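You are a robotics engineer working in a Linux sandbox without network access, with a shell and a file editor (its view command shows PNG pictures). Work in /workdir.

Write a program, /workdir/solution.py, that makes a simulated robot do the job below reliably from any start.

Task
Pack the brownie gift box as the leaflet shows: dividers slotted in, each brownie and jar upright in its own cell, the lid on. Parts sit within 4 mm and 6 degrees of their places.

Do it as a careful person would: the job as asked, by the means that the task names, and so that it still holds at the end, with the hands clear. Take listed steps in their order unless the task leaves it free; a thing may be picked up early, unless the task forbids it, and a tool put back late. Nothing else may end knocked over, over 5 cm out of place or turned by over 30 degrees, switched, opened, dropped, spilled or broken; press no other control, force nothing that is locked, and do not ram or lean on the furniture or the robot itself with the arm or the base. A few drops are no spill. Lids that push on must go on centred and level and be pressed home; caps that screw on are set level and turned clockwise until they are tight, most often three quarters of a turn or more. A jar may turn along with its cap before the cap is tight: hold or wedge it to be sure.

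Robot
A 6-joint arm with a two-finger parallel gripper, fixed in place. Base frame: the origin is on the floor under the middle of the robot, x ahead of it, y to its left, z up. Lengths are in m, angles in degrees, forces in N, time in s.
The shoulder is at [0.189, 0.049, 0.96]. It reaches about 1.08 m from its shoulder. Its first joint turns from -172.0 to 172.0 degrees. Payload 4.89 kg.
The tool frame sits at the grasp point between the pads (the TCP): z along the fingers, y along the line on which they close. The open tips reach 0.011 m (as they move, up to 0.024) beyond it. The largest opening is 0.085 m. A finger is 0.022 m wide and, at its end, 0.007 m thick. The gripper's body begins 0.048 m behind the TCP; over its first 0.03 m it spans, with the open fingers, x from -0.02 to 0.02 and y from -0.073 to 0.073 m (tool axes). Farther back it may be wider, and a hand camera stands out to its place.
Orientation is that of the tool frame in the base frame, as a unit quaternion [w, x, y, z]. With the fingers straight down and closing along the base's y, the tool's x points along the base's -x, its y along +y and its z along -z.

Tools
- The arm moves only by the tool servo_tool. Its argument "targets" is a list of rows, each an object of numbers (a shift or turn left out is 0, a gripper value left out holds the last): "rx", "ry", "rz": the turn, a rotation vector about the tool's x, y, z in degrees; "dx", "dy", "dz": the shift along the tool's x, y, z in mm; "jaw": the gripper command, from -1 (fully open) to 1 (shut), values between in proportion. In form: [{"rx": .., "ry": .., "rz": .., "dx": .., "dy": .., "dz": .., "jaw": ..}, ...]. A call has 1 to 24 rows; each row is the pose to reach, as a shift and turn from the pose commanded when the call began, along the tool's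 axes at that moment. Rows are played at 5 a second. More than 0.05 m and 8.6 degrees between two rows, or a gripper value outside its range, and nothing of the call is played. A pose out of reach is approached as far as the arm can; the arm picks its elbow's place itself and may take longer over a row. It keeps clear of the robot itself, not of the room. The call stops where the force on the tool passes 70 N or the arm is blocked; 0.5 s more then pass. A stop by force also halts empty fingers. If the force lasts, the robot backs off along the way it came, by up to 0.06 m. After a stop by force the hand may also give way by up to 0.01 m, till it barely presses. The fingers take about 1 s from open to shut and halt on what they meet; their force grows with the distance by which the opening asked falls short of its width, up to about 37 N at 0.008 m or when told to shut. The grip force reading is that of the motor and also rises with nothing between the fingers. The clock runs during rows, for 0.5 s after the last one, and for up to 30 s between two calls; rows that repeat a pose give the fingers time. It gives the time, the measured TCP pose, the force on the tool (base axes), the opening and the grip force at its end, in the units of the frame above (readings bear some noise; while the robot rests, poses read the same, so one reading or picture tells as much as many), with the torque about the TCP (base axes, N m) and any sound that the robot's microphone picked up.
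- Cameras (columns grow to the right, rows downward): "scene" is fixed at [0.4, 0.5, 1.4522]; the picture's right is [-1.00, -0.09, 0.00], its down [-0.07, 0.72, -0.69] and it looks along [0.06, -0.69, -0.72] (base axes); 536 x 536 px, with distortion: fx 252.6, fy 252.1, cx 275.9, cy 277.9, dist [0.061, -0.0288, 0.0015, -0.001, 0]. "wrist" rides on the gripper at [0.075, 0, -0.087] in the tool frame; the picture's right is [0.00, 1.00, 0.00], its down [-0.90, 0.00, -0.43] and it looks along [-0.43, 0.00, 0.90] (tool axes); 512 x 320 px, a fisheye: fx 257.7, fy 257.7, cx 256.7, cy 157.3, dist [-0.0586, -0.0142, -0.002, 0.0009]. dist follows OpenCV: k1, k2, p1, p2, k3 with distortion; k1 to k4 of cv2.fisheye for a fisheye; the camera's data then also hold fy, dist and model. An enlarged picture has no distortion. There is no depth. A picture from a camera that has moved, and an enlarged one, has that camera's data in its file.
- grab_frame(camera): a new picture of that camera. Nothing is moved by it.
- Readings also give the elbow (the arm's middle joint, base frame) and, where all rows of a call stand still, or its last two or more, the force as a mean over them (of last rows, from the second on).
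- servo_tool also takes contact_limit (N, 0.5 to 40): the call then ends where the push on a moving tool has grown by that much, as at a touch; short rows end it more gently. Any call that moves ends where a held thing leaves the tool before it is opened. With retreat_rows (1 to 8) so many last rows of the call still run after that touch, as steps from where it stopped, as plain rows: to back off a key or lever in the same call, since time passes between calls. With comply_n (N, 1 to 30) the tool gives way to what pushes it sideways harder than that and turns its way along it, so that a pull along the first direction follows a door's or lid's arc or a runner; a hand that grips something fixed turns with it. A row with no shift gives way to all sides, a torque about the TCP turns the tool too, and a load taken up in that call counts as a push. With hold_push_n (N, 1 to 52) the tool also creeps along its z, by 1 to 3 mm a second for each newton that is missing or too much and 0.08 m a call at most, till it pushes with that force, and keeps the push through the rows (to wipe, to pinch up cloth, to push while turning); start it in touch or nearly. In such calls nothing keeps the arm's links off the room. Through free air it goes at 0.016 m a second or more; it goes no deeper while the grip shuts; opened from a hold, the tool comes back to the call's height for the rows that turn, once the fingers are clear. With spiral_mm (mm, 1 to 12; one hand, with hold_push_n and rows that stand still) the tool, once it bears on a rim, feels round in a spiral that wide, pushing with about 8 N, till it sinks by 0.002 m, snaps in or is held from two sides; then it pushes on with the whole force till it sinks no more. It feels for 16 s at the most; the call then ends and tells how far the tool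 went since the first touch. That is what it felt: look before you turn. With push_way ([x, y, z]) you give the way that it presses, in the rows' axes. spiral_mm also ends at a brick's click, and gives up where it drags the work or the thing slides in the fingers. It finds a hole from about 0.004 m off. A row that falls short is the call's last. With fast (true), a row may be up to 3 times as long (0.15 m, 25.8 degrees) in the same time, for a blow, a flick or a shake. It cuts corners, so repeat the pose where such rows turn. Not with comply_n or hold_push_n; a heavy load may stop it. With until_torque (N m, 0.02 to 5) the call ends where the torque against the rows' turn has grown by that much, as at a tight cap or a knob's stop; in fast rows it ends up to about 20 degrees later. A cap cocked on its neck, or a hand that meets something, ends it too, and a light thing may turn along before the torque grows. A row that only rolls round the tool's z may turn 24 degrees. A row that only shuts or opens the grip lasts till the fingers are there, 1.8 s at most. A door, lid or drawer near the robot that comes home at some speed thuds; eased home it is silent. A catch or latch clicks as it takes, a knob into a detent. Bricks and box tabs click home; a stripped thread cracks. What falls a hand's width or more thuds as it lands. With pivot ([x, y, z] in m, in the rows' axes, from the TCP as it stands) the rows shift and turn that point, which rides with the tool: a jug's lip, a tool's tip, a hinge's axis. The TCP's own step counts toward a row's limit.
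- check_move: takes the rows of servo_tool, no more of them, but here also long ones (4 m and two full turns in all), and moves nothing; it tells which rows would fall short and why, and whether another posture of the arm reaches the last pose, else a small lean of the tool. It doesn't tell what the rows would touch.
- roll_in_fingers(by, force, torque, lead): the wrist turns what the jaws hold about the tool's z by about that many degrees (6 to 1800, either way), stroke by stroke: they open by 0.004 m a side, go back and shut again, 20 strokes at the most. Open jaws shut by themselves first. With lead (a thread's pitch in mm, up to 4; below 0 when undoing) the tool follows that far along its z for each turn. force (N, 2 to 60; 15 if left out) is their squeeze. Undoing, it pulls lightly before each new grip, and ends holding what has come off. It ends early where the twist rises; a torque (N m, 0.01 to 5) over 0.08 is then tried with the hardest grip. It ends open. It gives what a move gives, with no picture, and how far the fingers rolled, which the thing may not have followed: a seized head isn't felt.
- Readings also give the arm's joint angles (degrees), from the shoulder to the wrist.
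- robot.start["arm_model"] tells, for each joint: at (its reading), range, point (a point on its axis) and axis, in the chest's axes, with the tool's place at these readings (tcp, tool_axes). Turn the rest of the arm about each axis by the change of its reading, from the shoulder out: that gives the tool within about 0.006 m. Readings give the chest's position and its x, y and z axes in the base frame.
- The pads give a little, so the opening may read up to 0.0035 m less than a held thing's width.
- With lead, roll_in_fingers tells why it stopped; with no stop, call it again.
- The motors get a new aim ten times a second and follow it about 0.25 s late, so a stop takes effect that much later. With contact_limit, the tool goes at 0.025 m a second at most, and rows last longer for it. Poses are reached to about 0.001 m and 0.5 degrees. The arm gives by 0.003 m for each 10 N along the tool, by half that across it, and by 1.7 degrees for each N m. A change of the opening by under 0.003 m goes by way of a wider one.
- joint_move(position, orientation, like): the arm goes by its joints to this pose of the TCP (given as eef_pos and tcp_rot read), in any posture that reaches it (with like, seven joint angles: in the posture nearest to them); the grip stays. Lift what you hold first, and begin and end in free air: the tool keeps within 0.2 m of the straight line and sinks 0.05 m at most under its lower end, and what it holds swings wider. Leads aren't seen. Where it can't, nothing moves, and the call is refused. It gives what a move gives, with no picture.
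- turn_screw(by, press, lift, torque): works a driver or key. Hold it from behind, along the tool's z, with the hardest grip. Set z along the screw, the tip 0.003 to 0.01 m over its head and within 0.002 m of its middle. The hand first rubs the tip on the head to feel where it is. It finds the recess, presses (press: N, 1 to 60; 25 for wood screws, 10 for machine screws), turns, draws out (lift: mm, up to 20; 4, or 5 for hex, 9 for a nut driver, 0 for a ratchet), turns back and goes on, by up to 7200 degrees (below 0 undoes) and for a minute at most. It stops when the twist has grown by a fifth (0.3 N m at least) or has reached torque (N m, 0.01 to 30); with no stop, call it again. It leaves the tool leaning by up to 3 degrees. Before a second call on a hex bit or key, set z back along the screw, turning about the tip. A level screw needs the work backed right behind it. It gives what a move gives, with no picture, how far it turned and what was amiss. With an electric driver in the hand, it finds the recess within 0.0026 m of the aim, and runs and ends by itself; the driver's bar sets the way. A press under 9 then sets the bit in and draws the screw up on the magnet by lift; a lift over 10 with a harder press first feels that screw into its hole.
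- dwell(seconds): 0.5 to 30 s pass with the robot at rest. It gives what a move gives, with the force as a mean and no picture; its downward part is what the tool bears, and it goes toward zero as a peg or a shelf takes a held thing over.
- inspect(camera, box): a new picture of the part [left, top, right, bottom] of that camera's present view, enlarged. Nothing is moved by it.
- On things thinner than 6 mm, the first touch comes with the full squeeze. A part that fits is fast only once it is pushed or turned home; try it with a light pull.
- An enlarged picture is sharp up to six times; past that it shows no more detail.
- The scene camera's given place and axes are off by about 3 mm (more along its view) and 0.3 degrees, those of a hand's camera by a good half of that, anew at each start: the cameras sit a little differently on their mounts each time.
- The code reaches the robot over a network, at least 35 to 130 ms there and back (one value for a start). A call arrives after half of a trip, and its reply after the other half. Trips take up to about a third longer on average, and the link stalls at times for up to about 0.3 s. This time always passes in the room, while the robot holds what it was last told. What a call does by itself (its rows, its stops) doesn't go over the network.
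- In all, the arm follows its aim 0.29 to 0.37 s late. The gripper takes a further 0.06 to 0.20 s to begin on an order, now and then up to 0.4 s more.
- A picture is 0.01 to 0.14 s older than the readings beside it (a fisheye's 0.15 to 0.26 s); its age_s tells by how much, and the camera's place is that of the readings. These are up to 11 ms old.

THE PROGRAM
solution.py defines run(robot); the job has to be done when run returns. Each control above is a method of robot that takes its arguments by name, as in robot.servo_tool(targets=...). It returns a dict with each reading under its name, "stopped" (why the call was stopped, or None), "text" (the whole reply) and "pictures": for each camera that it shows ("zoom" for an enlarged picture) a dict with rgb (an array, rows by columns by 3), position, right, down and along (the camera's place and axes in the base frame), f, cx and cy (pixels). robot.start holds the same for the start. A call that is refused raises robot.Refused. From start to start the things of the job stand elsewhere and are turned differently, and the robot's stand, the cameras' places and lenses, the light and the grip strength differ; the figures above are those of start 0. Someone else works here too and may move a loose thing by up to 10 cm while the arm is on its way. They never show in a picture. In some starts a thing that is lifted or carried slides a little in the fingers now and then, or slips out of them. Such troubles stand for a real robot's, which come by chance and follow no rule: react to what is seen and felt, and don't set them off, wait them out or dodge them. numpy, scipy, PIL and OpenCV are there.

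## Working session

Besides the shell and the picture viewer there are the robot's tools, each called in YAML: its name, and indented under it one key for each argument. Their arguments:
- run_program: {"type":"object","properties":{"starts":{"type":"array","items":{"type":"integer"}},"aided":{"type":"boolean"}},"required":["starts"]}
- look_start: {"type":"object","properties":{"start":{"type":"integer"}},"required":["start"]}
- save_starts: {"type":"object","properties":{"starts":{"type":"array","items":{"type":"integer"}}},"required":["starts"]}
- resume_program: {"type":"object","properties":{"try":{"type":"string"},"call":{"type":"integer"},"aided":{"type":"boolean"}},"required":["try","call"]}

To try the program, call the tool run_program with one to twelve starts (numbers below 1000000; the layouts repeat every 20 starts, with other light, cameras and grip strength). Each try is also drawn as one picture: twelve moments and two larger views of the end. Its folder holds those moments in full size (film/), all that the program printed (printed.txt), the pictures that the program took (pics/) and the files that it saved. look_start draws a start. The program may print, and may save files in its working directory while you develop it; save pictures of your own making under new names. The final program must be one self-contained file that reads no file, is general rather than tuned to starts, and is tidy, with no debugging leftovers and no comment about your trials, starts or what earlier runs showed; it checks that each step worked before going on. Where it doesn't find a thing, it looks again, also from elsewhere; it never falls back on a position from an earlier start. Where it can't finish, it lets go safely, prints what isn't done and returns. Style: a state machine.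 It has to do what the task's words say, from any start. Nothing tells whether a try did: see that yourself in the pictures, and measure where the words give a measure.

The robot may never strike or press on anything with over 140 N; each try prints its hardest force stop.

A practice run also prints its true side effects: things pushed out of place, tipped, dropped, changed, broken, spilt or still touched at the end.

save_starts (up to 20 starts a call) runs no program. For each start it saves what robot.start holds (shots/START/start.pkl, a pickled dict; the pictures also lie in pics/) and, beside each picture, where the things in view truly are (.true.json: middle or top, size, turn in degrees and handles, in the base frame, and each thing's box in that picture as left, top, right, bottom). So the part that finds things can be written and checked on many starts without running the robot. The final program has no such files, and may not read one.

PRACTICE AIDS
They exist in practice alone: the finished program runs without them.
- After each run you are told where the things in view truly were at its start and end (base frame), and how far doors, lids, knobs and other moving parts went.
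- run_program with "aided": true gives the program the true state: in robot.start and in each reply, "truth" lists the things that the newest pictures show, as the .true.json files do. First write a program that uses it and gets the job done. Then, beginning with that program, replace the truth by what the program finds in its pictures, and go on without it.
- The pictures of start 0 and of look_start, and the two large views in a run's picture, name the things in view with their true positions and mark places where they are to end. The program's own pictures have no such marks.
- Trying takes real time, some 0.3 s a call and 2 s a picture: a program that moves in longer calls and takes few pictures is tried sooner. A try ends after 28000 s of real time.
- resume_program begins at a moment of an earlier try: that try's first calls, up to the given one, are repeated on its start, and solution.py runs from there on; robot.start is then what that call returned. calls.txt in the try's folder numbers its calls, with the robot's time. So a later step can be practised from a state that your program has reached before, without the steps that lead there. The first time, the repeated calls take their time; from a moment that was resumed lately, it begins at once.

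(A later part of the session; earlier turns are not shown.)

```bash
cd /workdir && cat src/60_parts.py src/65_find.py
```

```text
# ---------------------------------------------------------------- the box and the fixtures
# The box frame lies in the middle of the rim: x across the box, away from the robot, y along it.

TABLE_HEIGHT = 0.74
RIM_HEIGHT, BOX_DEPTH = 46 * MM, 38 * MM
BOX_HALF, BOX_INNER = np.array([82.5, 107.5]) * MM, np.array([73.5, 98.5]) * MM
PITCH, SLOT_WIDTH, SLOT_DEPTH = 50 * MM, 4 * MM, 5.5 * MM
LEAFLET_WIDTH, LEAFLET_HEIGHT, LEAFLET_LEAN = 0.42, 0.30, 30
RACK_HALF, RACK_HEIGHT, RACK_TOP = np.array([55, 84]) * MM, 18 * MM, 40 * MM
RACK_PLACES = [("long", 72 * MM), ("long", 36 * MM), ("short", 0), ("short", -36 * MM), ("short", -72 * MM)]


@functools.cache
def box_outline(slots):
    outline = Outline()
    for axis, side in itertools.product((0, 1), (1, -1)):
        out, along = np.eye(3)[axis] * side, np.eye(3)[1 - axis]
        outer, inner, length = BOX_HALF[axis], BOX_INNER[axis], BOX_HALF[1 - axis] - 6 * MM
        outline.line(out * outer - along * length, out * outer + along * length, 24, out, 1, "rim")
        cells = 4 - axis
        for middle in (np.arange(cells) - (cells - 1) / 2) * PITCH:
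            outline.line(out * inner + along * (middle - 18 * MM), out * inner + along * (middle + 18 * MM),
                         5, -out, 1, "rim", face=-out)
        for middle in (np.arange(cells - 1) - (cells - 2) / 2) * PITCH * slots:
            for wall in (1, -1) * slots:
                at = along * (middle + wall * SLOT_WIDTH / 2)
                outline.line(at + out * (inner + MM), at + out * (inner + SLOT_DEPTH - MM), 3,
                             -along * wall, 1, "slot")
    return outline


def box_walls(box):
    inner, outer = np.array([*BOX_INNER, 0]), np.array([*BOX_HALF, 0])
    return [Block.between(out * inner - along * outer - UP * BOX_DEPTH, (out + along) * outer, box)
            for out, along in SIDES]


def leaflet_outline():
    outline, half = Outline(), LEAFLET_WIDTH / 2
    slope = turn(y=LEAFLET_LEAN)[:3, 2]
    outline.line((0, -half, 0), (0, half, 0), 30, (-1, 0, 0))
    for side in (1, -1):
        foot = np.array([0, side * half, 0])
        outline.line(foot, foot + slope * LEAFLET_HEIGHT / 2, 20, (0, side, 0))
    return outline


# ---------------------------------------------------------------- the loose parts

PAD_HALF_WIDTH = 11 * MM


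class Hold(collections.namedtuple("Hold", "cost yaw tilt twist roll opening width bite offset")):
    """A way to pinch a part. The fingers close along the part's y axis turned by `yaw`, lean by
    `tilt` about that line, and reach `bite` below the top, `offset` from its middle.
    `twist` and `roll` are slight misalignments; the closing fingers take out the twist."""

    def tool(self, shut=False):
        """The tool in the part's frame, before or after the fingers have shut."""
        along = PAD_HALF_WIDTH * np.sin(np.radians(self.tilt))
        askew = turn(z=0 if shut else self.twist) @ turn(x=self.roll)
        return (turn(z=self.yaw) @ askew @ shift(along - self.offset, 0, abs(along) - self.bite)
                @ FINGERS_DOWN @ turn(y=-self.tilt) @ shift(z=-tip_reach(self.width)))


class Part:
    """A loose thing of the job. Its frame lies in the middle of its top face."""

    turns = (0, 180)

    def __init__(self, kind, place):
        self.kind, self.pose = kind, place
        self.blocks = [Block.between((*-self.half, -self.height), (*self.half, 0), place)]

    def at(self, place):
        return type(self)(self.kind, place)

    def bounds(self, margin=0.0):
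        return apply(self.blocks[0].frame, corners(self.blocks[0].half + (margin, margin, 0)))

    def top(self):
        grid = np.array([(x, y, 0) for x in np.linspace(-1, 1, 6) for y in np.linspace(-1, 1, 4)])
        return apply(self.pose, grid * (*self.half - MM, 0))

    def squeeze(self, hold):
        """The opening to ask for."""
        return 0.0

    def shown_by(self, fit, views, white):
        """Whether what was fitted is this part."""
        return fit.support("top", "seam") > 0.5

    def slid(self, view, frame, slides, swings):
        """Poses that the part may have slid to between the fingers."""
        return [shift(*slide * MM) @ about(frame[:3, 3], turn(*view.tool[:3, 1] * swing)) @ frame
                for slide in slides for swing in swings]


class Divider(Part):
    height, press, slack = 35 * MM, 12, 16 * MM

    def __init__(self, kind, place):
        self.half = np.array([103 if kind == "long" else 78, 1.5]) * MM
        self.outline = self.shape(*self.half)
        super().__init__(kind, place)

    @staticmethod
    @functools.cache
    def shape(length, skin):
        outline = Outline()
        for side in (1, -1):
            for start in np.arange(-2, 2) * PITCH:
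                a, b = np.clip([start + 6 * MM, start + PITCH - 6 * MM], 9 * MM - length, length - 9 * MM)
                outline.line((a, side * skin, 0), (b, side * skin, 0), 8, (0, side, 0), tag="top")
            for end in (length, -length):
                outline.line((0.92 * end, side * skin, 0), (end, side * skin, 0), 3, (0, side, 0), tag="tip")
            outline.line((side * length, -skin / 2, 0), (side * length, skin / 2, 0), 4, (side, 0, 0),
                         tag="end", face=(side, 0, 1))
        return outline

    def holds(self):
        offset = PITCH / 2 if self.kind == "long" else 0
        return [Hold(0, yaw, 0, 0, 0, 16 * MM, 3 * MM, 18 * MM, offset) for yaw in self.turns]

    def shown_by(self, fit, views, white):
        return fit.support("top") > 0.35 and golden(views, self.at(fit.pose).top(), white) > 0.6

    def fit_ends(self, views, start, spread, reaches, blocks=()):
        """Slides the outline along the divider until it ends where the divider does."""
        fits = {x: Fit(views, self.outline, start @ shift(x * MM), spread, reaches, blocks) for x in range(-12, 13, 4)}
        return fits[max(fits, key=lambda x: sum(map(fits[x].support, ("top", "tip", "end"))) - abs(x) / 60)]

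    def fit_standing(self, views, blocks):
        starts = [self.pose @ shift(y=y * MM) @ turn(z=yaw) for y in np.arange(-9, 9.1) for yaw in np.arange(-5, 5.1, 0.5)]
        rough = starts[np.argmax(sum(self.outline.scan(view, starts, MM) for view in views))]
        return self.fit_ends(views, rough, (4, 1, 0.3, 0.01, 0.01, 0.5), (1.5, 1.2, 0.8), blocks)

    def fit_held(self, view):
        return self.fit_ends([view], self.pose, (3, 2, 0.01, 0.01, 0.01, 1), (2.5, 1.2, 0.6, 0.4))

    def fit_seated(self, view, blocks):
        starts = [self.pose @ shift(y=y * MM) for y in (0, 1, -1)]
        return best_fit([view], self.outline, starts, (1, 1, 0.01, 0.01, 0.01, 1), (1.5, 1, 0.7), blocks)


class Sweet(Part):
    """A brownie or a jar."""

    turns, press, slack = (0, 90, 180, 270), 0, 2.5 * MM

    def __init__(self, kind, place):
        self.round = kind == "jar"
        self.width, self.height = (39 * MM, 34 * MM) if self.round else (41 * MM, 30 * MM)
        self.half, self.outline = np.full(2, self.width / 2), self.shape(self.round)
        super().__init__(kind, place)

    @staticmethod
    @functools.cache
    def shape(round_, glare=False):
        if round_:
            outline = Outline().ring(19 * MM, 0, "top", UP, 0.8 * MM).ring(19 * MM, -8.7 * MM, "seam", -UP)
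            outline.ring(19.65 * MM, -15.8 * MM, "side", sign=1).ring(19.65 * MM, -27 * MM, "side", sign=-1)
            return outline.ring(19.65 * MM, -34 * MM, "side", -UP, 4 * MM)
        half = (20.1 * MM, 20.1 * MM)
        outline = Outline().slab(half, -1.1 * MM, -5.2 * MM, 1.5 * MM, ("top", "", "seam"))
        if glare:
            outline.rectangle((18.6 * MM, 18.6 * MM), 0, 8, 1, "glare")
        return outline.slab(half, -5.2 * MM, -30 * MM, 1.5 * MM, ("", "side", "side"))

    def resting(self, spot, attitude):
        """The pose in which the sweet rests on this spot: upright, on a side or upside down."""
        tall = self.width if abs(attitude[2, 2]) < 0.5 else self.height
        return shift(*spot + tall / 2 * UP) @ attitude @ shift(z=self.height / 2)

    def holds(self):
        yaws, twists = (range(0, 360, 15), (0,)) if self.round else (self.turns, (0, 12, -12, 24, -24))
        return [Hold(abs(tilt) / 10 + abs(twist) / 5 + abs(roll) / 3 + 1.5 * (margin < 14), yaw, tilt, twist, roll,
                     self.width + round(margin + 0.6 * abs(twist) + 0.3 * abs(roll)) * MM, self.width, 12 * MM, 0)
                for yaw, tilt, twist, roll, margin in itertools.product(
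                    yaws, range(-50, 51, 10), twists, (0, 8, -8, 16, -16), (14, 9))]

    def squeeze(self, hold):
        return hold.width - 4 * MM

    def shown_by(self, fit, views, white):
        return fit.support("top", "seam") > 0.5 and sweet_kind(views, fit.pose, self.round, white, ()) in (None, self.kind)

    def fit_standing(self, views, blocks):
        middle = shift(z=-self.height / 2)
        upright = shift(*self.pose[:3, 3]) @ turn(z=heading(self.pose))
        starts = [self.pose] + [upright @ shift(z=z * MM) for z in (0, 4, -4)]
        starts += [upright @ middle @ turn(*8 * out) @ inv(middle) for out, _ in SIDES]
        return best_fit(views, self.outline, starts, (6, 6, 6, 8, 8, 5), (6, 4, 2.5, 1.2), blocks)

    def fit_held(self, view):
        starts = self.slid(view, self.pose, np.outer((0, -4, -8), UP), (0, 10, -10, 20, -20))
        rough = best_fit([view], self.outline, starts, (6, 6, 6, 8, 8, 5), (6, 4, 2.5, 1.2, 0.8)).pose
        across = unit(np.cross(view.tool[:3, 1], rough[:3, 3] - view.eye))
        starts = self.slid(view, rough, np.outer((0, 3, -3), across), (0, 5, -5, 12, -12))
        return best_fit([view], self.outline, starts, (6, 6, 6, 8, 8, 5), (2.5, 1.5, 1, 0.8))

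    def fit_seated(self, view, blocks):
        starts = [self.pose @ shift(x * MM, y * MM) for x in (0, 2, -2) for y in (0, 2, -2)]
        starts += [] if self.round else [self.pose @ turn(z=yaw) for yaw in (6, -6)]
        outline, spin = self.shape(self.round, glare=self.kind == "toffee"), 0.01 if self.round else 4
        return best_fit([view], outline, starts, (2, 2, 0.01, 0.01, 0.01, spin), (2, 1.2, 0.8), blocks)


class Toppled(Sweet):
    """A sweet that lies on a side or upside down. Its own top still carries its frame."""

    @staticmethod
    @functools.cache
    def shape(round_):
        if round_:
            outline = copy.copy(Sweet.shape(round_))
            for out, _ in SIDES:
                outline.line(-1 * MM * UP, -8 * MM * UP, 2, out, radius=19 * MM)
                outline.line(-13 * MM * UP, -30 * MM * UP, 4, out, radius=19.65 * MM)
            return outline
        outline = Outline().slab((20.1 * MM, 20.1 * MM), -1.1 * MM, -30 * MM, 1.5 * MM, ("top", "side", "side"))
        for out, along in SIDES:
            middle = out * 20.1 * MM - 5.2 * MM * UP
            outline.line(middle - along * 18 * MM, middle + along * 18 * MM, 12, -UP, 1, "seam", out)
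        return outline

    def holds(self):
        """Holds that lean by about 45 degrees allow a quarter turn; the others just move the sweet."""
        holds = []
        for yaw, side, slant in itertools.product(self.turns, (1, -1), (45, 35, 55, 20, 0)):
            tilt = 90 * round(lean(self.pose) / 90) - slant
            bite = 12 * MM if tilt < 120 else self.height - 12 * MM + 2 * PAD_HALF_WIDTH * np.sin(np.radians(tilt))
            if abs((self.pose @ turn(z=yaw))[2, 1]) < 0.5:
                holds.append(Hold(abs(slant - 45) / 5, yaw, side * tilt, 0, 0, self.width + 14 * MM,
                                  self.width, bite, side * 3 * MM))
        return holds

    def shown_by(self, fit, views, white):
        return fit.support() > 0.45

    def fit_among(self, views, attitudes, reach, blocks):
        """The best fit in any of these attitudes, on the table within `reach` of the present place."""
        spot = np.append(apply(self.pose, -self.height / 2 * UP)[:2], TABLE_HEIGHT + 3 * MM)
        steps = np.arange(-reach, reach + MM, 3 * MM)
        shifts, starts = np.array([shift(x, y) for x in steps for y in steps]), []
        for attitude in attitudes:
            frames = shifts @ self.resting(spot, attitude)
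            scores = sum(self.outline.scan(view, frames, 2 * MM) for view in views)
            starts.append((scores.max(), frames[scores.argmax()]))
        starts = [frame for _, frame in sorted(starts, key=lambda start: -start[0])[:12]]
        starts += [self.pose] * int(lean(self.pose) > 45)
        return best_fit(views, self.outline, starts, (4, 4, 4, 6, 6, 0.01 if self.round else 6), (4, 2.5, 1.2), blocks)

    def fit_unknown(self, views, blocks):
        attitudes = [turn(z=yaw) @ turn(y=tip) for tip, span in ((90, 360), (180, 90)) for yaw in range(0, span, 10)]
        return self.fit_among(views, attitudes, 24 * MM, blocks)

    def fit_standing(self, views, blocks):
        attitudes = [turn(z=yaw) @ pose(self.pose[:3, :3]) for yaw in (0, 8, -8, 16, -16)]
        return self.fit_among(views, attitudes, 12 * MM, blocks)


class Lid(Part):
    half, height, border = np.array([85.5, 110.5]) * MM, 18 * MM, 18.45 * MM
    press, slack = 20, 9 * MM
    bow = np.array([25, 8.9, 22]) * MM
    outline = (Outline().slab(half, 0, -height, 0, ("top", "", "side"))
               .rectangle(half - border, 0, 16, 1, "top"))

    def __init__(self, kind, place):
        super().__init__(kind, place)
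        self.blocks.append(Block.between(self.bow * (-1, -1, 0), self.bow, place))

    def holds(self):
        return [Hold(abs(tilt) / 10 + 3 * (yaw % 180 > 0), yaw, tilt, 0, 0, width + 16 * MM, width, -4 * MM, 0)
                for yaw, width in zip((0, 90, 180, 270), 2 * self.bow[[1, 0, 1, 0]]) for tilt in range(-50, 51, 5)]

    def fit_standing(self, views, blocks):
        return Fit(views, self.outline, self.pose, (8, 8, 3, 2, 2, 4), (9, 5, 2.5, 1.2), blocks)

    def fit_held(self, view):
        starts = self.slid(view, self.pose, np.outer((0, -6), UP), (0, 6, -6, 12, -12))
        return best_fit([view], self.outline, starts, (6, 6, 6, 6, 6, 3), (6, 4, 2.5, 1.2, 0.8))

    def fit_seated(self, view, blocks):
        return self.fit_standing([view], blocks)


def packing_order():
    """The leaflet's steps: each part with its place in the box frame."""
    level = shift(z=Divider.height - BOX_DEPTH)
    steps = [Divider("long", level @ shift(x * PITCH) @ turn(z=90)) for x in (-0.5, 0.5)]
    steps += [Divider("short", level @ shift(y=y * PITCH)) for y in (0, -1, 1)]
    cells = dict(jar=[(0, 0.5)], toffee=[(1, 0.5), (0, 1.5)], pistachio=[(1, -0.5)],
                 raspberry=[(1, 1.5)], blondie=[(1, -1.5)])
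    for kind, places in cells.items():
        for place, side in itertools.product(places, (1, -1)):
            sweet = Sweet(kind, shift(*side * PITCH * np.array(place), -BOX_DEPTH))
            steps.append(sweet.at(sweet.pose @ shift(z=sweet.height)))
    return steps + [Lid("lid", shift(z=2 * MM))]

# ---------------------------------------------------------------- finding things

WHITE_OVER_TABLE = np.array([0.10, 0.08])
HUES = {"raspberry": (-10, 30), "toffee": (-75, -35), "jar": (-92, -68), "pistachio": (-120, -80)}


def tints(image):
    """Red and blue against green, from log colours: these do not change with shade."""
    return image[..., ::2] - image[..., 1:2]


def along_lines(image, lines, yaw, chart):
    return cv2.filter2D(image.astype(np.float32), -1, line_kernel(lines, yaw, chart.step),
                        borderType=cv2.BORDER_CONSTANT)


def find_box(views, chart, yaws, count=1):
    """The places that best match the box's bright rim: (score, pose)."""
    scores = 0
    for view in views:
        image, valid = view.flatten(chart)
        band = rectangle_scores(image.mean(2), valid, chart, (BOX_HALF + BOX_INNER) / 2, 9 * MM, 0.15, yaws)
        scores = scores + np.maximum(band, 0)
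    return peaks(scores, chart, yaws, 0.1, count)


def fit_box(views, guess):
    """The box's exact pose, together with the camera's place on its mount."""
    starts = [guess] + [guess @ shift(*corner) for corner in corners(4 * MM)]
    return best_fit(views, box_outline(True), starts, (5, 5, 5, 0.01, 0.01, 2), (6, 4, 2.5, 1.5, 1, 0.7), calibrate=True)


def find_white(view, table):
    """The tint that white has in this light, judged from the green table around the box."""
    image, valid = view.flatten(Chart(table, (-0.2, 0.2), (-0.45, 0.45), 4 * MM))
    found = tints(image)[valid]
    rank = np.argsort(found[:, 0])
    return np.median(found[rank[len(rank) // 10:len(rank) // 3]], 0) + WHITE_OVER_TABLE


def bare_table(views, chart, white):
    """1 where the chart shows the table's green, -1 where it shows something else."""
    total = 0
    for view in views:
        image, valid = view.flatten(chart)
        red = tints(cv2.blur(image, (3, 3)))[..., 0] - white[0]
        total = total + np.clip(-1 - red / (WHITE_OVER_TABLE[0] / 2), -1, 1) * valid
    return np.clip(total, -1, 1)


def find_side_walls(views, table, white):
    """Blocks for whatever stands beyond the table's ends, as far as these are in view."""
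    chart = Chart(table, (-0.18, 0.18), (-0.8, 0.8), 2 * MM)
    green = bare_table(views, chart, white)
    y = chart.local[0, :, 1][(green > 0).mean(0) > 0.15]
    return [Block.between((-0.2, end, -0.1), (1, end + side, 1), table)
            for end, side in ((y.min(), -1), (y.max(), 1))]


def find_leaflet(views, table, white):
    chart, yaws = Chart(table, (0.05, 0.5), (-0.6, 0.5), 4 * MM), np.arange(-30, 31, 2.0)
    green, half = bare_table(views, chart, white), LEAFLET_WIDTH / 2
    lines = [((x, -half), (x, half), weight) for x, weight in ((-0.01, 0.3), (0.01, -0.2), (0.04, -0.2))]
    lines += [((0, side * (half + gap)), (0.03, side * (half + gap)), weight)
              for side in (1, -1) for gap, weight in ((0.015, 0.075), (-0.01, -0.075))]
    score, place = peaks(np.array([along_lines(green, lines, yaw, chart) for yaw in yaws]), chart, yaws, 0.1, 1)[0]
    return Fit(views, leaflet_outline(), place, (15, 15, 0.1, 0.01, 0.01, 3), (8, 4, 2)).pose if score > 0.4 else None


def goldness(colours, white):
    return np.clip((white[1] - tints(colours)[..., 1]) / 0.5, 0, 1)


def golden(views, points, white):
    """How golden these points look, from 0 to 1, in the view that shows it best."""
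    return max((goldness(logs(view.sample(view.project(points))), white)[seen].mean()
                for view in views if (seen := view.sees(points)).mean() > 0.5), default=0)


def find_rack(views, chart, yaws, white, blocks, places):
    """The rack's frame at the dividers' tops, given the places that still hold a divider."""
    gold, count = 0, 0
    for view in views:
        image, valid = view.flatten(chart, blocks)
        gold = gold + goldness(image, white) * valid
        count = count + valid
    gold, lines = gold / np.maximum(count, 1), []
    for kind, y in places:
        half = Divider(kind, np.eye(4)).half[0]
        lines += [((-half, y), (half, y), 1)] + [((-half, y + gap), (half, y + gap), -0.3) for gap in (-0.018, 0.018)]
        for side, (gap, weight) in itertools.product((1, -1), ((-0.012, 0.2), (0.012, -0.2))):
            lines.append(((side * half, y), (side * (half + gap), y), weight))
    scores = np.array([along_lines(gold, lines, yaw, chart) for yaw in yaws]) / len(places)
    (score, place), = peaks(scores, chart, yaws, 0.1, 1)
    DBG.log('      rack', round(score, 2), DBG.P(place))  # DBG
    return place if score > 0.35 else None


def find_lid(views, chart, blocks):
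    scores, yaws = 0, np.arange(-90, 90, 3.0)
    for view in views:
        image, valid = view.flatten(chart, blocks)
        band = rectangle_scores(tints(image)[..., 0], valid, chart, Lid.half - Lid.border / 2, Lid.border, 0.25, yaws)
        scores = np.maximum(scores, band)
    (score, place), = peaks(scores, chart, yaws, 0.1, 1)
    fit = Lid("lid", place).fit_standing(views, blocks)
    DBG.log('      lid', round(score, 2), round(fit.support("top"), 2), DBG.P(fit.pose))  # DBG
    return [Lid("lid", fit.pose)] if score > 0.5 and fit.support("top") > 0.5 else []


def sweet_shapes(view, chart, blocks):
    """Places on the chart's plane that are bordered like a brownie or a jar: (score, pose, round)."""
    chart = chart.seen_in(view)
    if chart is None:
        return []
    image, valid = view.flatten(chart, blocks)
    slope_x, slope_y = np.gradient(cv2.GaussianBlur(image, (0, 0), 0.8), axis=(0, 1))
    yaws, half, radius = np.arange(0, 90, 7.5), 20.1 * MM, 19 * MM
    squares, arcs = [], np.zeros((4, *valid.shape))
    for yaw in yaws:
        c, s = np.cos(np.radians(yaw)), np.sin(np.radians(yaw))
        first, second = (np.sqrt(np.square(slope_x * p + slope_y * q) @ np.ones(3)) for p, q in ((c, s), (-s, c)))
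        square = 1
        for side in range(4):
            edge, angle = np.tanh(np.maximum((first - second) * (-1) ** side, 0) / 0.08) * valid, yaw + 90 * side
            square = square * (0.03 + along_lines(edge, [((half, -0.017), (half, 0.017), 1)], angle, chart))
            arcs[side] += along_lines(edge, [((radius, -MM), (radius, MM), 1 / len(yaws))], angle, chart)
        squares.append(square)
    stacks = {False: np.array(squares), True: (arcs + 0.03).prod(0, keepdims=True)}
    return [(score, place, round_) for round_, scores in stacks.items()
            for score, place in peaks(np.abs(scores) ** 0.25, chart, yaws, 0.012, 25) if score > 0.55]


def top_kind(view, place, round_, white):
    """Names a sweet by its top in one view, as (saturation, kind or None).
    Glare bleaches a glossy top but for its border, so the hue is taken from the richest colours."""
    chart = Chart(place, (-0.01975, 0.02), (-0.01975, 0.02), MM / 2)
    colours, local = (cv2.resize(grid, (40, 40), interpolation=cv2.INTER_AREA)
                      for grid in (logs(view.sample(view.project(chart.points))), chart.local))
    reach = np.linalg.norm(local, 2 if round_ else np.inf, axis=-1) + round_ * MM
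    tint, inner = tints(colours) - white, reach < 16 * MM
    saturation = np.hypot(*np.median(tint[inner], 0))
    richest = np.median(sorted(tint[reach < 20 * MM], key=np.linalg.norm)[-60:], 0)
    hue, kinds = np.degrees(np.arctan2(richest[1], richest[0])), ["jar"]
    if not round_:
        relief = (colours - median_filter(colours, (9, 9, 1)))[inner]
        sector = (np.arctan2(local[..., 1], local[..., 0])[inner] // (np.pi / 4)).astype(int) % 8
        if (np.bincount(sector, np.abs(relief).max(1) > 0.08) > 3).sum() < 7:
            return saturation, None
        darkest = np.percentile(relief[:, 1], 4)
        if darkest < -0.38 and saturation < 0.33 and -78 < hue < -25:
            return saturation, "blondie"
        kinds = ["raspberry", "pistachio"] * int(darkest < -0.2) + ["toffee"] * int(darkest > -0.4)
    kinds = [kind for kind in kinds if HUES[kind][0] < hue < HUES[kind][1] and np.hypot(*richest) > 0.35]
    return saturation, next(iter(kinds), None)


def sweet_kind(views, place, round_, white, blocks):
    """Names a sweet by the view in which glare bleaches it least."""
    top = apply(place, corners([0.012, 0.012, 0]))
    names = [top_kind(view, place, round_, white) for view in views if view.sees(top, blocks).all()]
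    return max(names, key=lambda name: name[0], default=(0, None))[1]


def find_sweets(views, chart, white, blocks, known=()):
    """The sweets other than the known parts that stand about upright, with their tops near the chart."""
    shapes, found = [shape for view in views for shape in sweet_shapes(view, chart, blocks)], []

    def taken(place):
        middle = apply(place, -15 * MM * UP)
        return any(block.distance(middle) < 8 * MM for block in blocks) or any(
            part.blocks[0].distance(middle) < (18 if isinstance(part, Divider) else 12) * MM for part in (*known, *found))

    for score, place, round_ in sorted(shapes, key=lambda shape: -shape[0]):
        if taken(place) or score < 0.8 and sweet_kind(views, place, round_, white, blocks) is None:
            continue
        fit = Sweet("jar" if round_ else "brownie", place).fit_standing(views, blocks)
        kind = sweet_kind(views, fit.pose, round_, white, blocks)
        DBG.log('      shape', round(score, 2), kind, np.round(fit.pose[:3, 3], 3), round(fit.support("top", "seam"), 2), round(fit.support("side"), 2))  # DBG
        needed = max(0.5, 1.35 - score if kind in ("toffee", "jar") else 0)
        if kind and fit.support("top", "seam") > needed and not taken(fit.pose):
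            found.append(Sweet(kind, fit.pose))
            found[-1].fit, found[-1].score = fit, score  # DBG
    return found


def find_strays(views, chart, white, blocks):
    """Places on the chart where something brown or golden shows that the blocks do not account for."""
    warm, count = 0, 0
    blocks = [Block(block.frame, block.half + 4 * MM) for block in blocks]
    for view in views:
        image, valid = view.flatten(chart, blocks)
        warm = warm + valid * ((tints(image) - white) @ (1, -1) > 0.25)
        count = count + valid
    share = cv2.blur(warm / np.maximum(count, 1), (int(30 * MM / chart.step),) * 2)
    DBG.log('      strays', [(round(score, 2), np.round(place[:2, 3], 3)) for score, place in peaks(share[None], chart, [0], 0.06, 4)])  # DBG
    return [place for score, place in peaks(share[None], chart, [0], 0.06, 4) if score > 0.3]
```

```bash
cd /workdir && cat src/70_bench.py
```

```text
# ---------------------------------------------------------------- the work bench

TABLE_SPAN = ((-0.22, 0.52), (-0.52, 0.6))
SURVEY_SPOTS = [(-0.06, 0), (-0.06, -0.27), (0.17, -0.27), (0.17, 0), (0.24, 0.3), (-0.02, 0.28)]


class Setback(Exception):
    """A step did not work out."""


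class NoWay(Setback):
    """The hand has no clear way to a pose and has not moved."""


class Bench:
    """What is known of the table and the things on it, and the ways to look at them."""

    def __init__(self, robot):
        self.arm = Arm(robot)
        self.room = Room(self.arm)
        self.box = self.table = self.white = self.rack = self.bare = None
        self.racked = list(RACK_PLACES)
        self.load = None

    def skin(self, opening):
        """Points on the hand and on the part that it carries."""
        blocks = self.load.blocks if self.load else []
        return np.vstack([hand_skin(round(opening, 3)), *(block.skin(0.015) for block in blocks)])

    def move(self, *goals, **options):
        if not self.arm.move(*goals, **options):
            raise Setback("a move was cut short")

    def go(self, goal, opening=None, skip=()):
        """Takes the hand to `goal` on a clear route."""
        gap, route = self.room.route(self.arm.aim, goal, self.skin(max(self.arm.opening, opening or 0)), skip)
        DBG.log('      route', round(gap * 1000), route and len(route))  # DBG
        if route is None:
            raise NoWay("there is no clear way to move")
        self.move(*route, step=45 * MM if gap > 12 * MM else 20 * MM, opening=opening)

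    def look_at(self, points, distance, yaws=(), slants=(20, 30, 40, 50)):
        """A picture of these points, taken along one of the given headings if there is room."""
        target = points.mean(0)
        outward = np.degrees(np.arctan2(*(target - self.arm.kinematics.foot)[1::-1]))
        yaws = [*yaws, outward, outward + 30, outward - 30]
        tools = [sighting(target, distance, yaw, slant, 14) for slant in slants for yaw in yaws]
        self.go(self.room.roomiest(tools, self.skin(FULL_OPENING)), FULL_OPENING)
        return self.arm.look(points)

    def glance(self, spot, radius, distance, yaw):
        """A picture of this part of the table, in a list; none if the hand cannot get there."""
        points = apply(self.table, corners([radius, radius, 0]) + (*spot, 0))
        try:
            return [self.look_at(points, distance, [heading(self.table) + yaw])]
        except NoWay:
            return []

    def rim_corners(self, margin):
        return apply(self.box, corners([*BOX_HALF + margin, 0]))

    def chart(self, height, step):
        return Chart(self.table @ shift(z=height), *TABLE_SPAN, step)

    def screens(self):
        """The fixtures that can hide a part."""
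        return self.room.blocks(skip=["table", "walls", "jig", *self.room.parts])

    def set_box(self, box):
        self.box, self.table = box, box @ shift(z=-RIM_HEIGHT)
        self.room.hub = box @ shift(-0.04, 0, 0.1)
        self.room.fixtures.update(
            table=[Block.between((-0.22, -1, -0.04), (1, 1, 0), self.table)],
            jig=[Block.between((*-BOX_HALF - 0.01, 0), (*BOX_HALF + 0.01, 0.016), self.table)],
            box=[Block.between((*-BOX_HALF, -RIM_HEIGHT), (*BOX_HALF, 0), box)])

    def confirm_box(self, guess):
        """Looks at a supposed place of the box from above; tells whether the box is there."""
        if guess[:3, 0] @ (guess[:3, 3] - self.arm.kinematics.foot) < 0:
            guess = guess @ turn(z=180)
        self.go(sighting(apply(guess, (0.04, -0.03, 0)), 0.42, heading(guess), 22, 18), FULL_OPENING)
        view = self.arm.look(apply(guess, corners([*BOX_HALF + 0.03, 0])))
        (_, place), = find_box([view], Chart(guess, (-0.15, 0.15), (-0.17, 0.17), 2 * MM), np.arange(-9, 9.1, 1.5))
        fit = Fit([view], box_outline(False), place, (5, 5, 3, 0.01, 0.01, 2), (4, 3, 1.5))
        DBG.log('      box', round(fit.support(), 2), DBG.P(fit.pose))  # DBG
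        if fit.support() > 0.5:
            self.set_box(fit.pose)
        return self.box is not None

    def track_box(self, view, blocks=()):
        """Follows the small shifts of the box in its jig."""
        fit = Fit([view], box_outline(False), self.box, (3, 3, 0.01, 0.01, 0.01, 0.5), (3, 1.5, 1, 0.7), blocks)
        DBG.log('      track', round(fit.support(), 2), DBG.P(inv(self.box) @ fit.pose))  # DBG
        if fit.support() > 0.5:
            self.set_box(fit.pose)

    def map_fixtures(self, views, doubt):
        """Enters the walls and the leaflet, whose ends may be out by `doubt`."""
        self.room.fixtures["walls"] = find_side_walls(views, self.table, self.white)
        leaflet = find_leaflet(views, self.table, self.white)
        if leaflet is None:
            raise Setback("the leaflet is not in view")
        half = LEAFLET_WIDTH / 2 + doubt
        self.room.fixtures["leaflet"] = [
            Block.between((0, -half, 0), (0.01, half, LEAFLET_HEIGHT), leaflet @ turn(y=LEAFLET_LEAN)),
            Block.between((0.06, -half, 0), (0.15, half, 0.09), leaflet)]

    def map_rack(self, views):
        """Enters the rack and the dividers that have not been taken from it."""
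        chart, yaws = self.chart(RACK_TOP, 2 * MM), np.arange(-180, 180, 2.0)
        if self.rack is not None:
            chart, yaws = Chart(self.rack, (-0.26, 0.26), (-0.26, 0.26), 2 * MM), np.arange(-30, 31, 2.0)
        rack = find_rack(views, chart, yaws, self.white, self.room.fixtures["box"], self.racked)
        if rack is not None:
            self.room.parts = [part for part in self.room.parts if not self.slots_of(part)]
            self.room.parts += [Divider(kind, rack @ shift(y=y)) for kind, y in self.racked]
            self.rack, self.room.fixtures["rack"] = rack, [
                Block.between((*-RACK_HALF, -RACK_TOP), (*RACK_HALF, RACK_HEIGHT - RACK_TOP), rack)]

    def slots_of(self, part):
        """The entries of `racked` that this part stands for."""
        return [(kind, y) for kind, y in self.racked
                if kind == part.kind and self.rack is not None and apart(self.rack @ shift(y=y), part.pose) < 17 * MM]

    def map_returned(self, views, kind):
        """Enters dividers that stand in a slot of the rack again."""
        for _, y in RACK_PLACES:
            place = self.rack @ shift(y=y)
            if not self.taken(Divider(kind, place)):
                fit = Divider(kind, place).fit_standing(views, self.screens())
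                gold = golden(views, Divider(kind, fit.pose).top(), self.white)
                DBG.log('      returned', y, round(fit.support("top"), 2), round(fit.support("end"), 2), round(gold, 2))  # DBG
                if fit.support("top") > 0.6 and fit.support("end") > 0.4 and gold > 0.7:
                    self.room.parts.insert(0, Divider(kind, fit.pose))

    def remeasure(self, part, views):
        """Replaces a mapped part by what these views show of it; returns it, or None if it is gone."""
        self.room.parts.remove(part)
        blocks = self.screens() + [block for other in self.room.parts for block in other.blocks]
        fit = part.fit_standing(views, blocks)
        DBG.log('      remeasure', part.kind, round(fit.support("top", "seam"), 2), round(fit.support("side", "end"), 2), DBG.P(inv(part.pose) @ fit.pose), 'z', round(fit.pose[2, 3] - part.height - .74, 4), 'lean', round(lean(fit.pose), 1))  # DBG
        if not part.shown_by(fit, views, self.white) or self.taken(part.at(fit.pose)):
            return None
        self.room.parts.append(part.at(fit.pose))
        return self.room.parts[-1]

    def map_sweets(self, views, sure=()):
        """Checks the mapped parts that these views show, other than the sure ones, and enters new sweets."""
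        for part in list(self.room.parts):
            showing = [view for view in views if view.sees(part.top(), self.screens()).mean() > 0.85
                       and unit(view.eye - part.pose[:3, 3])[2] > 0.5]
            if showing and part not in sure and not isinstance(part, Divider):
                self.remeasure(part, showing)
        self.room.parts += find_sweets(views, self.chart(0.034, 1.5 * MM), self.white, self.screens(), self.room.parts)

    def map_parts(self, views, wanted):
        """Brings the map up to date, with a search for the wanted kinds of dividers and for the lid."""
        for kind in {"long", "short"} & set(wanted):
            if self.racked:
                self.map_rack(views)
            if self.rack is not None and len(self.racked) < len(RACK_PLACES):
                self.map_returned(views, kind)
        if "lid" in wanted and not self.mapped("lid"):
            self.room.parts += find_lid(views, self.chart(Lid.height, 3 * MM), self.screens())
        self.map_sweets(views)

    def map_strays(self, views):
        """Takes a closer look at whatever these views show on the table that the map lacks."""
        for place in find_strays(views, self.chart(0, 3 * MM), self.white, self.room.blocks(skip=["table"])):
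            closer = []
            for yaw in (45, -45):
                if all(block.distance(place[:3, 3]) > 10 * MM for part in self.room.parts for block in part.blocks):
                    closer += self.glance((inv(self.table) @ place)[:2, 3], 0.07, 0.26, yaw)
                    self.map_sweets(closer)
            if len(closer) == 2:
                self.map_toppled(closer, place)

    def map_toppled(self, views, place):
        blocks = self.screens() + [block for part in self.room.parts for block in part.blocks]
        fits = {part: part.fit_unknown(views, blocks) for part in (Toppled("jar", place), Toppled("brownie", place))}
        part = max(fits, key=lambda part: fits[part].evidence())
        DBG.log('      toppled', [(q.kind, round(f.support(), 2), round(f.evidence()), round(lean(f.pose))) for q, f in fits.items()], DBG.P(fits[part].pose))  # DBG
        if fits[part].evidence() > 15 and not self.taken(part.at(fits[part].pose)):
            self.room.parts.append(part.at(fits[part].pose))

    def taken(self, part):
        """Whether a mapped part already fills the place of this one."""
        return any(other.blocks[0].distance(part.blocks[0].frame[:3, 3]) < 12 * MM for other in self.room.parts)

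    def map_bare_table(self, views):
        """Notes the places around the box where there is plain table to stand a sweet on."""
        chart = Chart(self.table, (-0.22, 0.3), (-0.45, 0.45), 5 * MM)
        plain = cv2.blur(bare_table(views, chart, self.white), (15, 15), borderType=cv2.BORDER_CONSTANT) > 0.9
        self.bare = chart.points[::3, ::3][plain[::3, ::3]]

    def free_spots(self):
        """The plain places on the table, those with the most room around them first."""
        gaps = np.min([block.distance(self.bare + 0.04 * UP) for block in self.room.blocks(skip=["table"])], 0)
        return self.bare[np.argsort(0.1 * np.linalg.norm(self.bare - self.box[:3, 3], axis=1) - gaps.clip(0, 0.1))]

    def mapped(self, kind):
        return [part for part in self.room.parts if part.kind == kind and not isinstance(part, Toppled)]
```

```bash
cd /workdir && cat src/80_job.py
```

```text
# ---------------------------------------------------------------- the job

MOST_SETBACKS = 8
RELEASE_GAP = 10 * MM
GIVE = 0.3 * MM  # by how much the arm gives for each newton along the tool
NAMES = {"long": "long divider", "short": "short divider", "toffee": "toffee brownie",
         "pistachio": "pistachio brownie", "raspberry": "raspberry brownie"}


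class Packer(Bench):
    """The state machine. Each state does one thing, checks it and returns the next state.
    A state that fails raises Setback, which leads to the state in `fallback`."""

    def __init__(self, robot):
        super().__init__(robot)
        self.robot, self.steps, self.done = robot, packing_order(), []
        self.views = [View(robot.start["pictures"]["scene"]), self.arm.lens]
        self.fallback, self.setbacks, self.nudges = self.look_around, 0, 0
        self.part = self.hold = self.seat_turn = self.last_seen = None
        self.pressed = False

    def run(self, state):
        while state:
            DBG.tag = state.__name__; DBG.log(state.__name__, self.steps[0].kind if self.steps else '', f'#{DBG.ncall}'); DBG.snap(self, state.__name__)  # DBG
            try:
                state = state()
            except (Setback, self.robot.Refused) as setback:
                self.setbacks += 1
                DBG.log('SETBACK', self.arm.reply['time'], state.__name__, self.steps[0].kind if self.steps else '', setback, str(self.arm.reply.get('stopped'))[:30], np.round(apply(inv(self.table), self.arm.tool[:3, 3]) * 1000) if self.box is not None else '')  # DBG
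                state = self.fallback if self.setbacks < MOST_SETBACKS else self.give_up

    @property
    def step(self):
        """The part that is due, at its place in the box."""
        return self.steps[0].at(self.box @ self.steps[0].pose)

    def cell_walls(self):
        return box_walls(self.box) + [part.blocks[0].moved(self.box) for part in self.done if isinstance(part, Divider)]

    # ---- getting to know the table

    def find_box(self):
        chart = Chart(shift(z=TABLE_HEIGHT + RIM_HEIGHT), (-0.3, 1), (-0.9, 0.9), 4 * MM)
        if not any(self.confirm_box(guess) for _, guess in find_box(self.views, chart, np.arange(-90, 90, 3.0), 2)):
            raise Setback("the box is not in view")
        self.views = [self.arm.look()]
        self.white = find_white(self.views[0], self.table)
        self.map_fixtures(self.views, doubt=0.06)
        self.fallback = self.measure_box
        return self.measure_box

    def look_around(self):
        """Takes new pictures from high up, in another direction each time."""
        yaw = (0, -35, 35, -70)[self.setbacks % 4]
        self.box, foot = None, self.arm.kinematics.foot
        self.go(shift(*foot[:2], TABLE_HEIGHT + 0.38) @ turn(z=yaw) @ shift(x=0.42) @ FINGERS_DOWN, FULL_OPENING)
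        self.views = [View(self.robot.grab_frame(camera="scene")["pictures"]["scene"]), self.arm.look()]
        return self.find_box

    def measure_box(self):
        """Measures the box from four sides, together with the camera's place on its mount."""
        views = []
        for yaw, slant, bearing in ((0, 3, 15), (90, 18, 18), (-90, 18, 18), (0, 30, 18)):
            self.go(sighting(self.box[:3, 3], 0.22 + 0.01 * self.setbacks, heading(self.box) + yaw, slant, bearing))
            views.append(self.arm.look(self.rim_corners(6 * MM)))
        fit = fit_box(views, self.box)
        DBG.log('      CAL', round(fit.support('rim'), 2), round(fit.support('slot'), 2), DBG.P(fit.pose), DBG.P(fit.correction))  # DBG
        DBG.save('box', (fit.pose, fit.correction))  # DBG
        if fit.support() < 0.75 - 0.04 * self.setbacks:
            raise Setback("the box could not be measured")
        self.arm.correction = fit.correction
        self.set_box(fit.pose)
        self.fallback = self.survey
        return self.survey

    def survey(self):
        views = [view for spot in SURVEY_SPOTS for view in self.glance(spot, 0.2, 0.38, 10 * self.setbacks)]
        self.map_fixtures(views + self.views, doubt=0.01)
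        self.map_parts(views, ("long", "lid"))
        self.map_strays(views)
        self.map_bare_table(views)
        DBG.log('      MAP', len(self.room.parts), [part.kind[:4] for part in self.room.parts])  # DBG
        self.fallback, self.setbacks = self.recover, 0
        return self.locate

    # ---- one part after the other

    def candidates(self):
        """The mapped parts that could be the one that is due; a toppled sweet comes last."""
        step, parts = self.step, self.mapped(self.step.kind)
        if not isinstance(step, Sweet):
            return parts[:1]
        return parts or [part for part in self.room.parts if isinstance(part, Toppled) and part.round == step.round]

    def locate(self):
        """Hovers over the part that is due and measures it and its neighbours afresh."""
        candidates = self.candidates()
        if not candidates:
            return self.search
        plans = [(*plan, part) for part in candidates if (plan := self.room.plan_grasp(part))]
        if not plans:
            self.last_seen = candidates[0].pose
            self.room.parts.remove(candidates[0])
            raise Setback("there is no room for the fingers")
        _, hold, part = min(plans, key=lambda plan: plan[0])
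        self.last_seen = part.pose
        self.go(shift(z=HOVER) @ part.pose @ hold.tool(), max(hold.opening, 30 * MM))
        view = self.arm.look(part.bounds(0.05 if isinstance(part, Sweet) else 0.015))
        self.part = self.remeasure(part, [view])
        self.map_sweets([view], sure=[self.part])
        if self.part is None:
            raise Setback("the part is not where it was")
        if apart(part.pose, self.part.pose) > 10 * MM:
            return self.locate
        return self.grasp

    def search(self):
        """Looks for the part that is due: where it was last seen, then all over the table."""
        kind, looks = self.step.kind, [(spot, 0.19, 0.34) for spot in SURVEY_SPOTS]
        if self.last_seen is not None:
            spot = (inv(self.table) @ self.last_seen)[:2, 3]
            looks = [(spot, 0.16, 0.3)] + sorted(looks, key=lambda look: np.linalg.norm(look[0] - spot))
        views, needed = [], sum(step.kind == kind for step in self.steps)
        for look in looks:
            new = self.glance(*look, yaw=(0, 0, 40, -40)[self.setbacks % 4])
            if new:
                views += new
                self.map_parts(new, [kind])
            if len(self.mapped(kind)) >= needed:
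                return self.locate
        if views:
            self.map_strays(views)
        if not self.candidates():
            raise Setback("the part is nowhere to be seen")
        return self.locate

    def grasp(self):
        plan = self.room.plan_grasp(self.part)
        if plan is None:
            raise Setback("there is no room for the fingers")
        self.hold = hold = plan[1]
        tool = self.part.pose @ hold.tool()
        self.go(shift(z=25 * MM) @ tool, hold.opening, skip=[self.part])
        self.move(tool, contact_limit=6)
        self.arm.grip(self.part.squeeze(hold))
        if not self.holding():
            raise Setback("the fingers did not close on the part")
        self.room.parts.remove(self.part)
        self.pressed = False
        self.part = self.part.at(tool @ inv(hold.tool(shut=True)))
        x, _, z = (inv(self.arm.tool) @ tool)[:3, 3]
        self.load = self.part.at(shift(x, 0, z) @ inv(hold.tool(shut=True)))
        self.racked = [slot for slot in self.racked if slot not in self.slots_of(self.part)]
        self.move(shift(z=20 * MM) @ self.arm.aim, shift(z=HOVER) @ self.arm.aim, step=25 * MM, rest=0)
        return self.carry

    def holding(self):
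        return abs(self.arm.opening - self.hold.width) < min(3.5 * MM, self.hold.width / 2) \
            and self.arm.reply["finger_force"] > 4

    def seat_tool(self, yaw):
        """The tool's pose with the load in its place, turned by `yaw`."""
        return self.step.pose @ turn(z=yaw) @ inv(self.load.pose)

    def over_seat(self, yaw, height):
        """The tool's pose with the load over its place and its foot this high above the rim."""
        return shift(z=height - self.steps[0].pose[2, 3] + self.load.height) @ self.seat_tool(yaw)

    def release_tool(self, yaw):
        """The tool's pose for letting go. The fingers do not fit into a cell and stop just above it."""
        tool = self.seat_tool(yaw)
        if not isinstance(self.step, Sweet):
            return tool
        hand = np.vstack([apply(inv(self.box) @ tool, hand_skin(self.hold.width + gap)) for gap in (0, RELEASE_GAP)])
        hand = hand[(np.abs(hand[:, :2]) < BOX_HALF + 5 * MM).all(1)]
        tops = np.where((np.abs(hand[:, :2]) < BOX_INNER - 2 * MM).all(1), Divider.height - BOX_DEPTH, 0)
        return shift(z=max((tops - hand[:, 2]).max() + 1.2 * MM, 0)) @ tool

    def carry(self):
        if isinstance(self.load, Toppled):
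            return self.set_aside
        now, skin = swing_twist(self.arm.aim @ FINGERS_DOWN)[1], hand_skin(self.hold.opening)

        def merit(yaw):
            tool = self.release_tool(yaw)
            gap = min(self.room.clearance(t, skin, ["box", "jig"]) for t in (tool, self.over_seat(yaw, 25 * MM)))
            swing = abs(wrap(swing_twist(tool @ FINGERS_DOWN)[1] - now))
            return 3 * min(gap, 15 * MM) - (tool @ self.load.pose)[2, 3] - swing / 90 * MM

        self.seat_turn = max(self.step.turns, key=merit)
        inset = 25 * MM * isinstance(self.load, Divider)  # shows its end against the box's plain floor
        self.go(self.over_seat(self.seat_turn, 25 * MM) @ shift(-inset, inset / 2))
        return self.align

    def align(self):
        """Measures how the part sits between the fingers."""
        part = self.load.at(self.arm.tool @ self.load.pose)
        view = self.arm.look(part.bounds(12 * MM))
        fit = part.fit_held(view)
        DBG.log('      held', round(fit.support(), 2), round(fit.support('end'), 2), DBG.P(inv(part.pose) @ fit.pose))  # DBG
        if fit.support() < 0.72 or isinstance(part, Divider) and fit.support("end") < 0.5 or not self.holding():
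            raise Setback("the part is not seen in the fingers")
        self.load = part.at(inv(view.tool) @ fit.pose)
        if isinstance(part, Divider):
            self.track_box(view, part.blocks)
        return self.set_aside if self.hold.roll else self.insert

    def insert(self):
        """Feels the part into its opening, then presses it home or lowers it as far as it goes."""
        yaw, press = self.seat_turn, self.step.press
        goal = self.release_tool(yaw)
        self.move(self.over_seat(yaw, 22 * MM), step=15 * MM)
        entered = (self.arm.move(self.over_seat(yaw, 4 * MM), step=5 * MM, contact_limit=5)
                   and self.arm.move(self.over_seat(yaw, -6 * MM), step=2 * MM, contact_limit=5))
        if entered:
            self.arm.move(shift(z=-GIVE * 1.3 * press) @ goal, step=5 * MM, contact_limit=press or 5)
        short = self.arm.tool[2, 3] - goal[2, 3]
        DBG.log('      insert', entered, DBG.P(inv(self.step.pose @ turn(z=self.seat_turn)) @ self.arm.tool @ self.load.pose), round(short * 1000, 1), self.arm.force)  # DBG
        if not entered or short > self.step.slack or not self.holding():
            raise Setback("the part did not go in")
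        self.pressed = abs(short) < 2.5 * MM
        return self.confirm if isinstance(self.load, Sweet) else self.release

    def confirm(self):
        """Makes sure that a sweet has not caught on an edge and swung round between the fingers."""
        part = self.load.at(self.arm.tool @ self.load.pose)
        view = self.arm.look(part.bounds(12 * MM))
        fit = Fit([view], part.outline, part.pose, (1.5, 1.5, 1.5, 2, 2, 2), (2, 1.2, 0.8), self.cell_walls())
        DBG.log('      confirm', round(fit.support(), 2), DBG.P(inv(part.pose) @ fit.pose))  # DBG
        if fit.support() < 0.55:
            raise Setback("the part has turned in the fingers")
        return self.release

    def release(self):
        self.arm.grip(self.hold.width + RELEASE_GAP)
        self.load, self.last_seen = None, self.step.pose
        self.move(shift(z=40 * MM) @ self.arm.aim, rest=0)
        return self.check

    def check(self):
        """Looks into the box, from several sides if need be; the step is done if the part sits right."""
        now = swing_twist(self.arm.aim @ FINGERS_DOWN)[1]
        yaws = sorted(heading(self.box) + np.arange(-90, 181, 90), key=lambda yaw: abs(wrap(yaw - now)))
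        if not any(self.see_seated(yaws[attempt:], slant) for attempt, slant in enumerate((0, 10, 20))):
            raise Setback("the part is not in its place")
        error = inv(self.step.pose) @ self.part.pose
        if isinstance(self.part, Sweet):
            if self.nudges < 4 and abs(heading(error)) > 3.5:
                return self.square
            if self.nudges < 6 and np.linalg.norm(error[:3, 3]) > 2.8 * MM:
                return self.centre
        elif not self.pressed or error[2, 3] > 3 * MM and self.nudges < 2:
            return self.tamp
        if np.linalg.norm(error[:3, 3]) > 4 * MM or abs(heading(error)) > 6:
            raise Setback("the part sits askew")
        self.done.append(self.steps.pop(0))
        self.setbacks, self.nudges, self.last_seen = 0, 0, None
        return self.locate if self.steps else self.finish

    def see_seated(self, yaws, slant):
        """Measures the box and the part that is due in it; tells whether that part is there."""
        if isinstance(self.step, Sweet):
            view = self.look_at(self.step.bounds(8 * MM), 0.22, yaws, (slant, slant + 10))
            self.track_box(self.arm.look(self.rim_corners(8 * MM)))
            fit = self.step.fit_seated(view, self.cell_walls())
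            seated = sweet_kind([view], fit.pose, self.step.round, self.white, ()) == self.step.kind
        else:
            view = self.look_at(self.rim_corners(8 * MM), 0.25, yaws, (slant + 14, 30))
            if isinstance(self.step, Divider):
                self.track_box(view)
            fit = self.step.fit_seated(view, ())
            seated = isinstance(self.step, Lid) or golden([view], self.step.at(fit.pose).top(), self.white) > 0.5
        step = self.step  # DBG
        DBG.seat(f'{self.arm.reply["time"]:.0f}', step.kind[:4], f'{fit.support("top", "seam"):.1f}', *np.round((inv(step.pose) @ fit.pose)[:2, 3] * 1000, 1), round(heading(inv(step.pose) @ fit.pose)), '' if seated else 'UNNAMED')  # DBG
        self.part = self.step.at(fit.pose)
        return seated and fit.support("top", "seam") > 0.5

    def facing(self):
        """The number of quarter turns of the part that line it up with the hand, as a turn."""
        yaw = swing_twist(self.arm.aim @ FINGERS_DOWN)[1] - heading(self.step.pose)
        return turn(z=90 * round(yaw / 90))

    def point_at(self, spot):
        """Brings the shut fingers to just above a spot; returns the pose at which they touch it."""
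        touch = spot @ shift(z=tip_reach(0)) @ FINGERS_DOWN
        self.nudges += 1
        self.go(shift(z=25 * MM) @ touch, 0.0)
        return touch

    def tamp(self):
        """Presses a divider or the lid home with the finger tips and checks its height by touch."""
        step = self.step
        touch = self.point_at(step.pose @ self.facing() @ shift(z=Lid.bow[2] * isinstance(step, Lid)))
        self.arm.move(shift(z=-GIVE * 1.3 * step.press) @ touch, step=5 * MM, contact_limit=step.press)
        proud = self.arm.tool[2, 3] - touch[2, 3]
        DBG.say('TAMP', round(proud * 1000, 1), end='; ')  # DBG
        self.move(shift(z=40 * MM) @ self.arm.aim, step=20 * MM, rest=0)
        self.pressed = abs(proud) < 3 * MM
        if not self.pressed:
            self.room.parts.insert(0, step.at(shift(z=proud) @ step.pose))
            raise Setback("the part does not go home")
        return self.check

    def centre(self):
        """Draws a sweet to the middle of its cell."""
        return self.drag(np.eye(4), np.eye(4))

    def square(self):
        """Draws a turned brownie by its trailing side into a corner of its cell, whose walls square it."""
        side = np.sign(heading(inv(self.step.pose) @ self.part.pose))
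        return self.drag(shift(-3 * MM, 11 * MM * side), shift(6 * MM, 4 * MM * side))

    def drag(self, spot, goal):
        """Moves a sweet to `goal` in its cell with a light touch of the shut fingers on a spot of its top."""
        now, wanted = self.part.pose @ self.facing(), self.step.pose @ self.facing() @ goal
        self.arm.move(shift(z=1.5 * MM) @ self.point_at(now @ spot), step=6 * MM, contact_limit=3)
        self.arm.follow([self.arm.aim] * 6, hold_push_n=4)
        self.arm.move(wanted @ inv(now) @ self.arm.aim, step=MM, hold_push_n=4)
        self.move(shift(z=40 * MM) @ self.arm.aim, step=20 * MM, rest=0)
        return self.check

    # ---- setbacks and the end

    def recover(self):
        if self.load and self.holding():
            if isinstance(self.load, Sweet) and self.setbacks % 2 == 0:
                return self.set_aside
            return self.put_back if self.setbacks == 5 else self.lift_out
        dropped, self.load = self.load, None
        if self.arm.opening < FULL_OPENING - 5 * MM and self.hold:
            self.arm.grip(max(self.hold.opening, self.arm.opening))
        if dropped:
            self.last_seen = self.arm.tool
        self.rise()
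        if dropped and apart(self.last_seen, self.step.pose) < 0.08:
            return self.check
        return self.locate if self.last_seen is None else self.search

    def rise(self):
        self.arm.move(shift(z=max(self.room.hub[2, 3] - 0.03 - self.arm.aim[2, 3], 0)) @ self.arm.aim, step=20 * MM)

    def lift_out(self):
        self.rise()
        return self.level if isinstance(self.load, Divider) else self.carry

    def level(self):
        """Stands a divider on the box's near wall and takes a new grip, in case it has slid."""
        wall = self.box @ shift(-(BOX_HALF[0] + BOX_INNER[0]) / 2, 0, Divider.height) @ turn(z=90)
        now = swing_twist(self.arm.aim @ FINGERS_DOWN)[1]
        upright = inv(self.hold.tool(shut=True))
        tool = min((wall @ turn(z=yaw) @ inv(upright) for yaw in self.load.turns),
                   key=lambda tool: abs(wrap(swing_twist(tool @ FINGERS_DOWN)[1] - now)))
        self.go(shift(z=30 * MM) @ tool)
        self.arm.move(tool, step=4 * MM, contact_limit=4)
        self.arm.grip(self.hold.width + 3.5 * MM)
        self.move(tool, step=4 * MM, contact_limit=8)
        self.arm.grip(0)
        self.load = self.load.at(shift(z=self.arm.tool[2, 3] - tool[2, 3]) @ upright)
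        self.move(shift(z=25 * MM) @ self.arm.aim, step=15 * MM, rest=0)
        return self.carry

    def set_aside(self):
        """Sets a sweet down in the open, as near to upright as the hold allows, to be taken anew."""
        tip = 90 * np.sign(self.hold.tilt) * np.ceil((abs(self.hold.tilt) - 55) / 90)
        attitudes = [turn(z=heading(self.table) + yaw) @ turn(y=tip) @ turn(z=-self.hold.yaw)
                     for yaw in (90, -90, 45, -45, 135, -135, 0, 180)]
        tools = [self.load.resting(spot, attitude) @ inv(self.load.pose)
                 for spot in self.free_spots()[:40:4] for attitude in attitudes]
        tool = self.room.roomiest(tools, hand_skin(self.hold.opening), ["table"])
        self.part = (Toppled if tip else Sweet)(self.load.kind, tool @ self.load.pose)
        return self.put_back

    def put_back(self):
        """Sets the part down at its place on the table."""
        tool = self.part.pose @ inv(self.load.pose)
        self.rise()
        self.go(shift(z=HOVER) @ tool)
        self.arm.move(shift(z=-3 * MM) @ tool, step=5 * MM, contact_limit=3)
        if self.arm.tool[2, 3] > tool[2, 3] + 14 * MM and self.setbacks < MOST_SETBACKS:
            self.bare = self.bare[np.linalg.norm(self.bare - self.part.pose[:3, 3], axis=1) > 0.08]
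            raise Setback("something is in the way")
        self.arm.grip(self.hold.opening)
        self.load, self.last_seen = None, self.part.pose
        self.rise()
        self.room.parts.insert(0, self.part)
        return self.locate

    def give_up(self):
        try:
            if self.load and self.holding():
                self.put_back()
            self.load = None
            self.arm.grip(max(self.arm.opening, self.hold.opening if self.hold else 0))
            self.rise()
        except (Setback, self.robot.Refused):
            print("The hand could not be brought clear.")
        print("Not done:", ", ".join(NAMES.get(step.kind, step.kind) for step in self.steps))

    def finish(self):
        print("The box is packed and its lid is on.")


def run(robot):
    DBG.save('start', robot.start); robot = DBG.Count(robot)  # DBG
    packer = Packer(robot)
    packer.run(packer.find_box)
```

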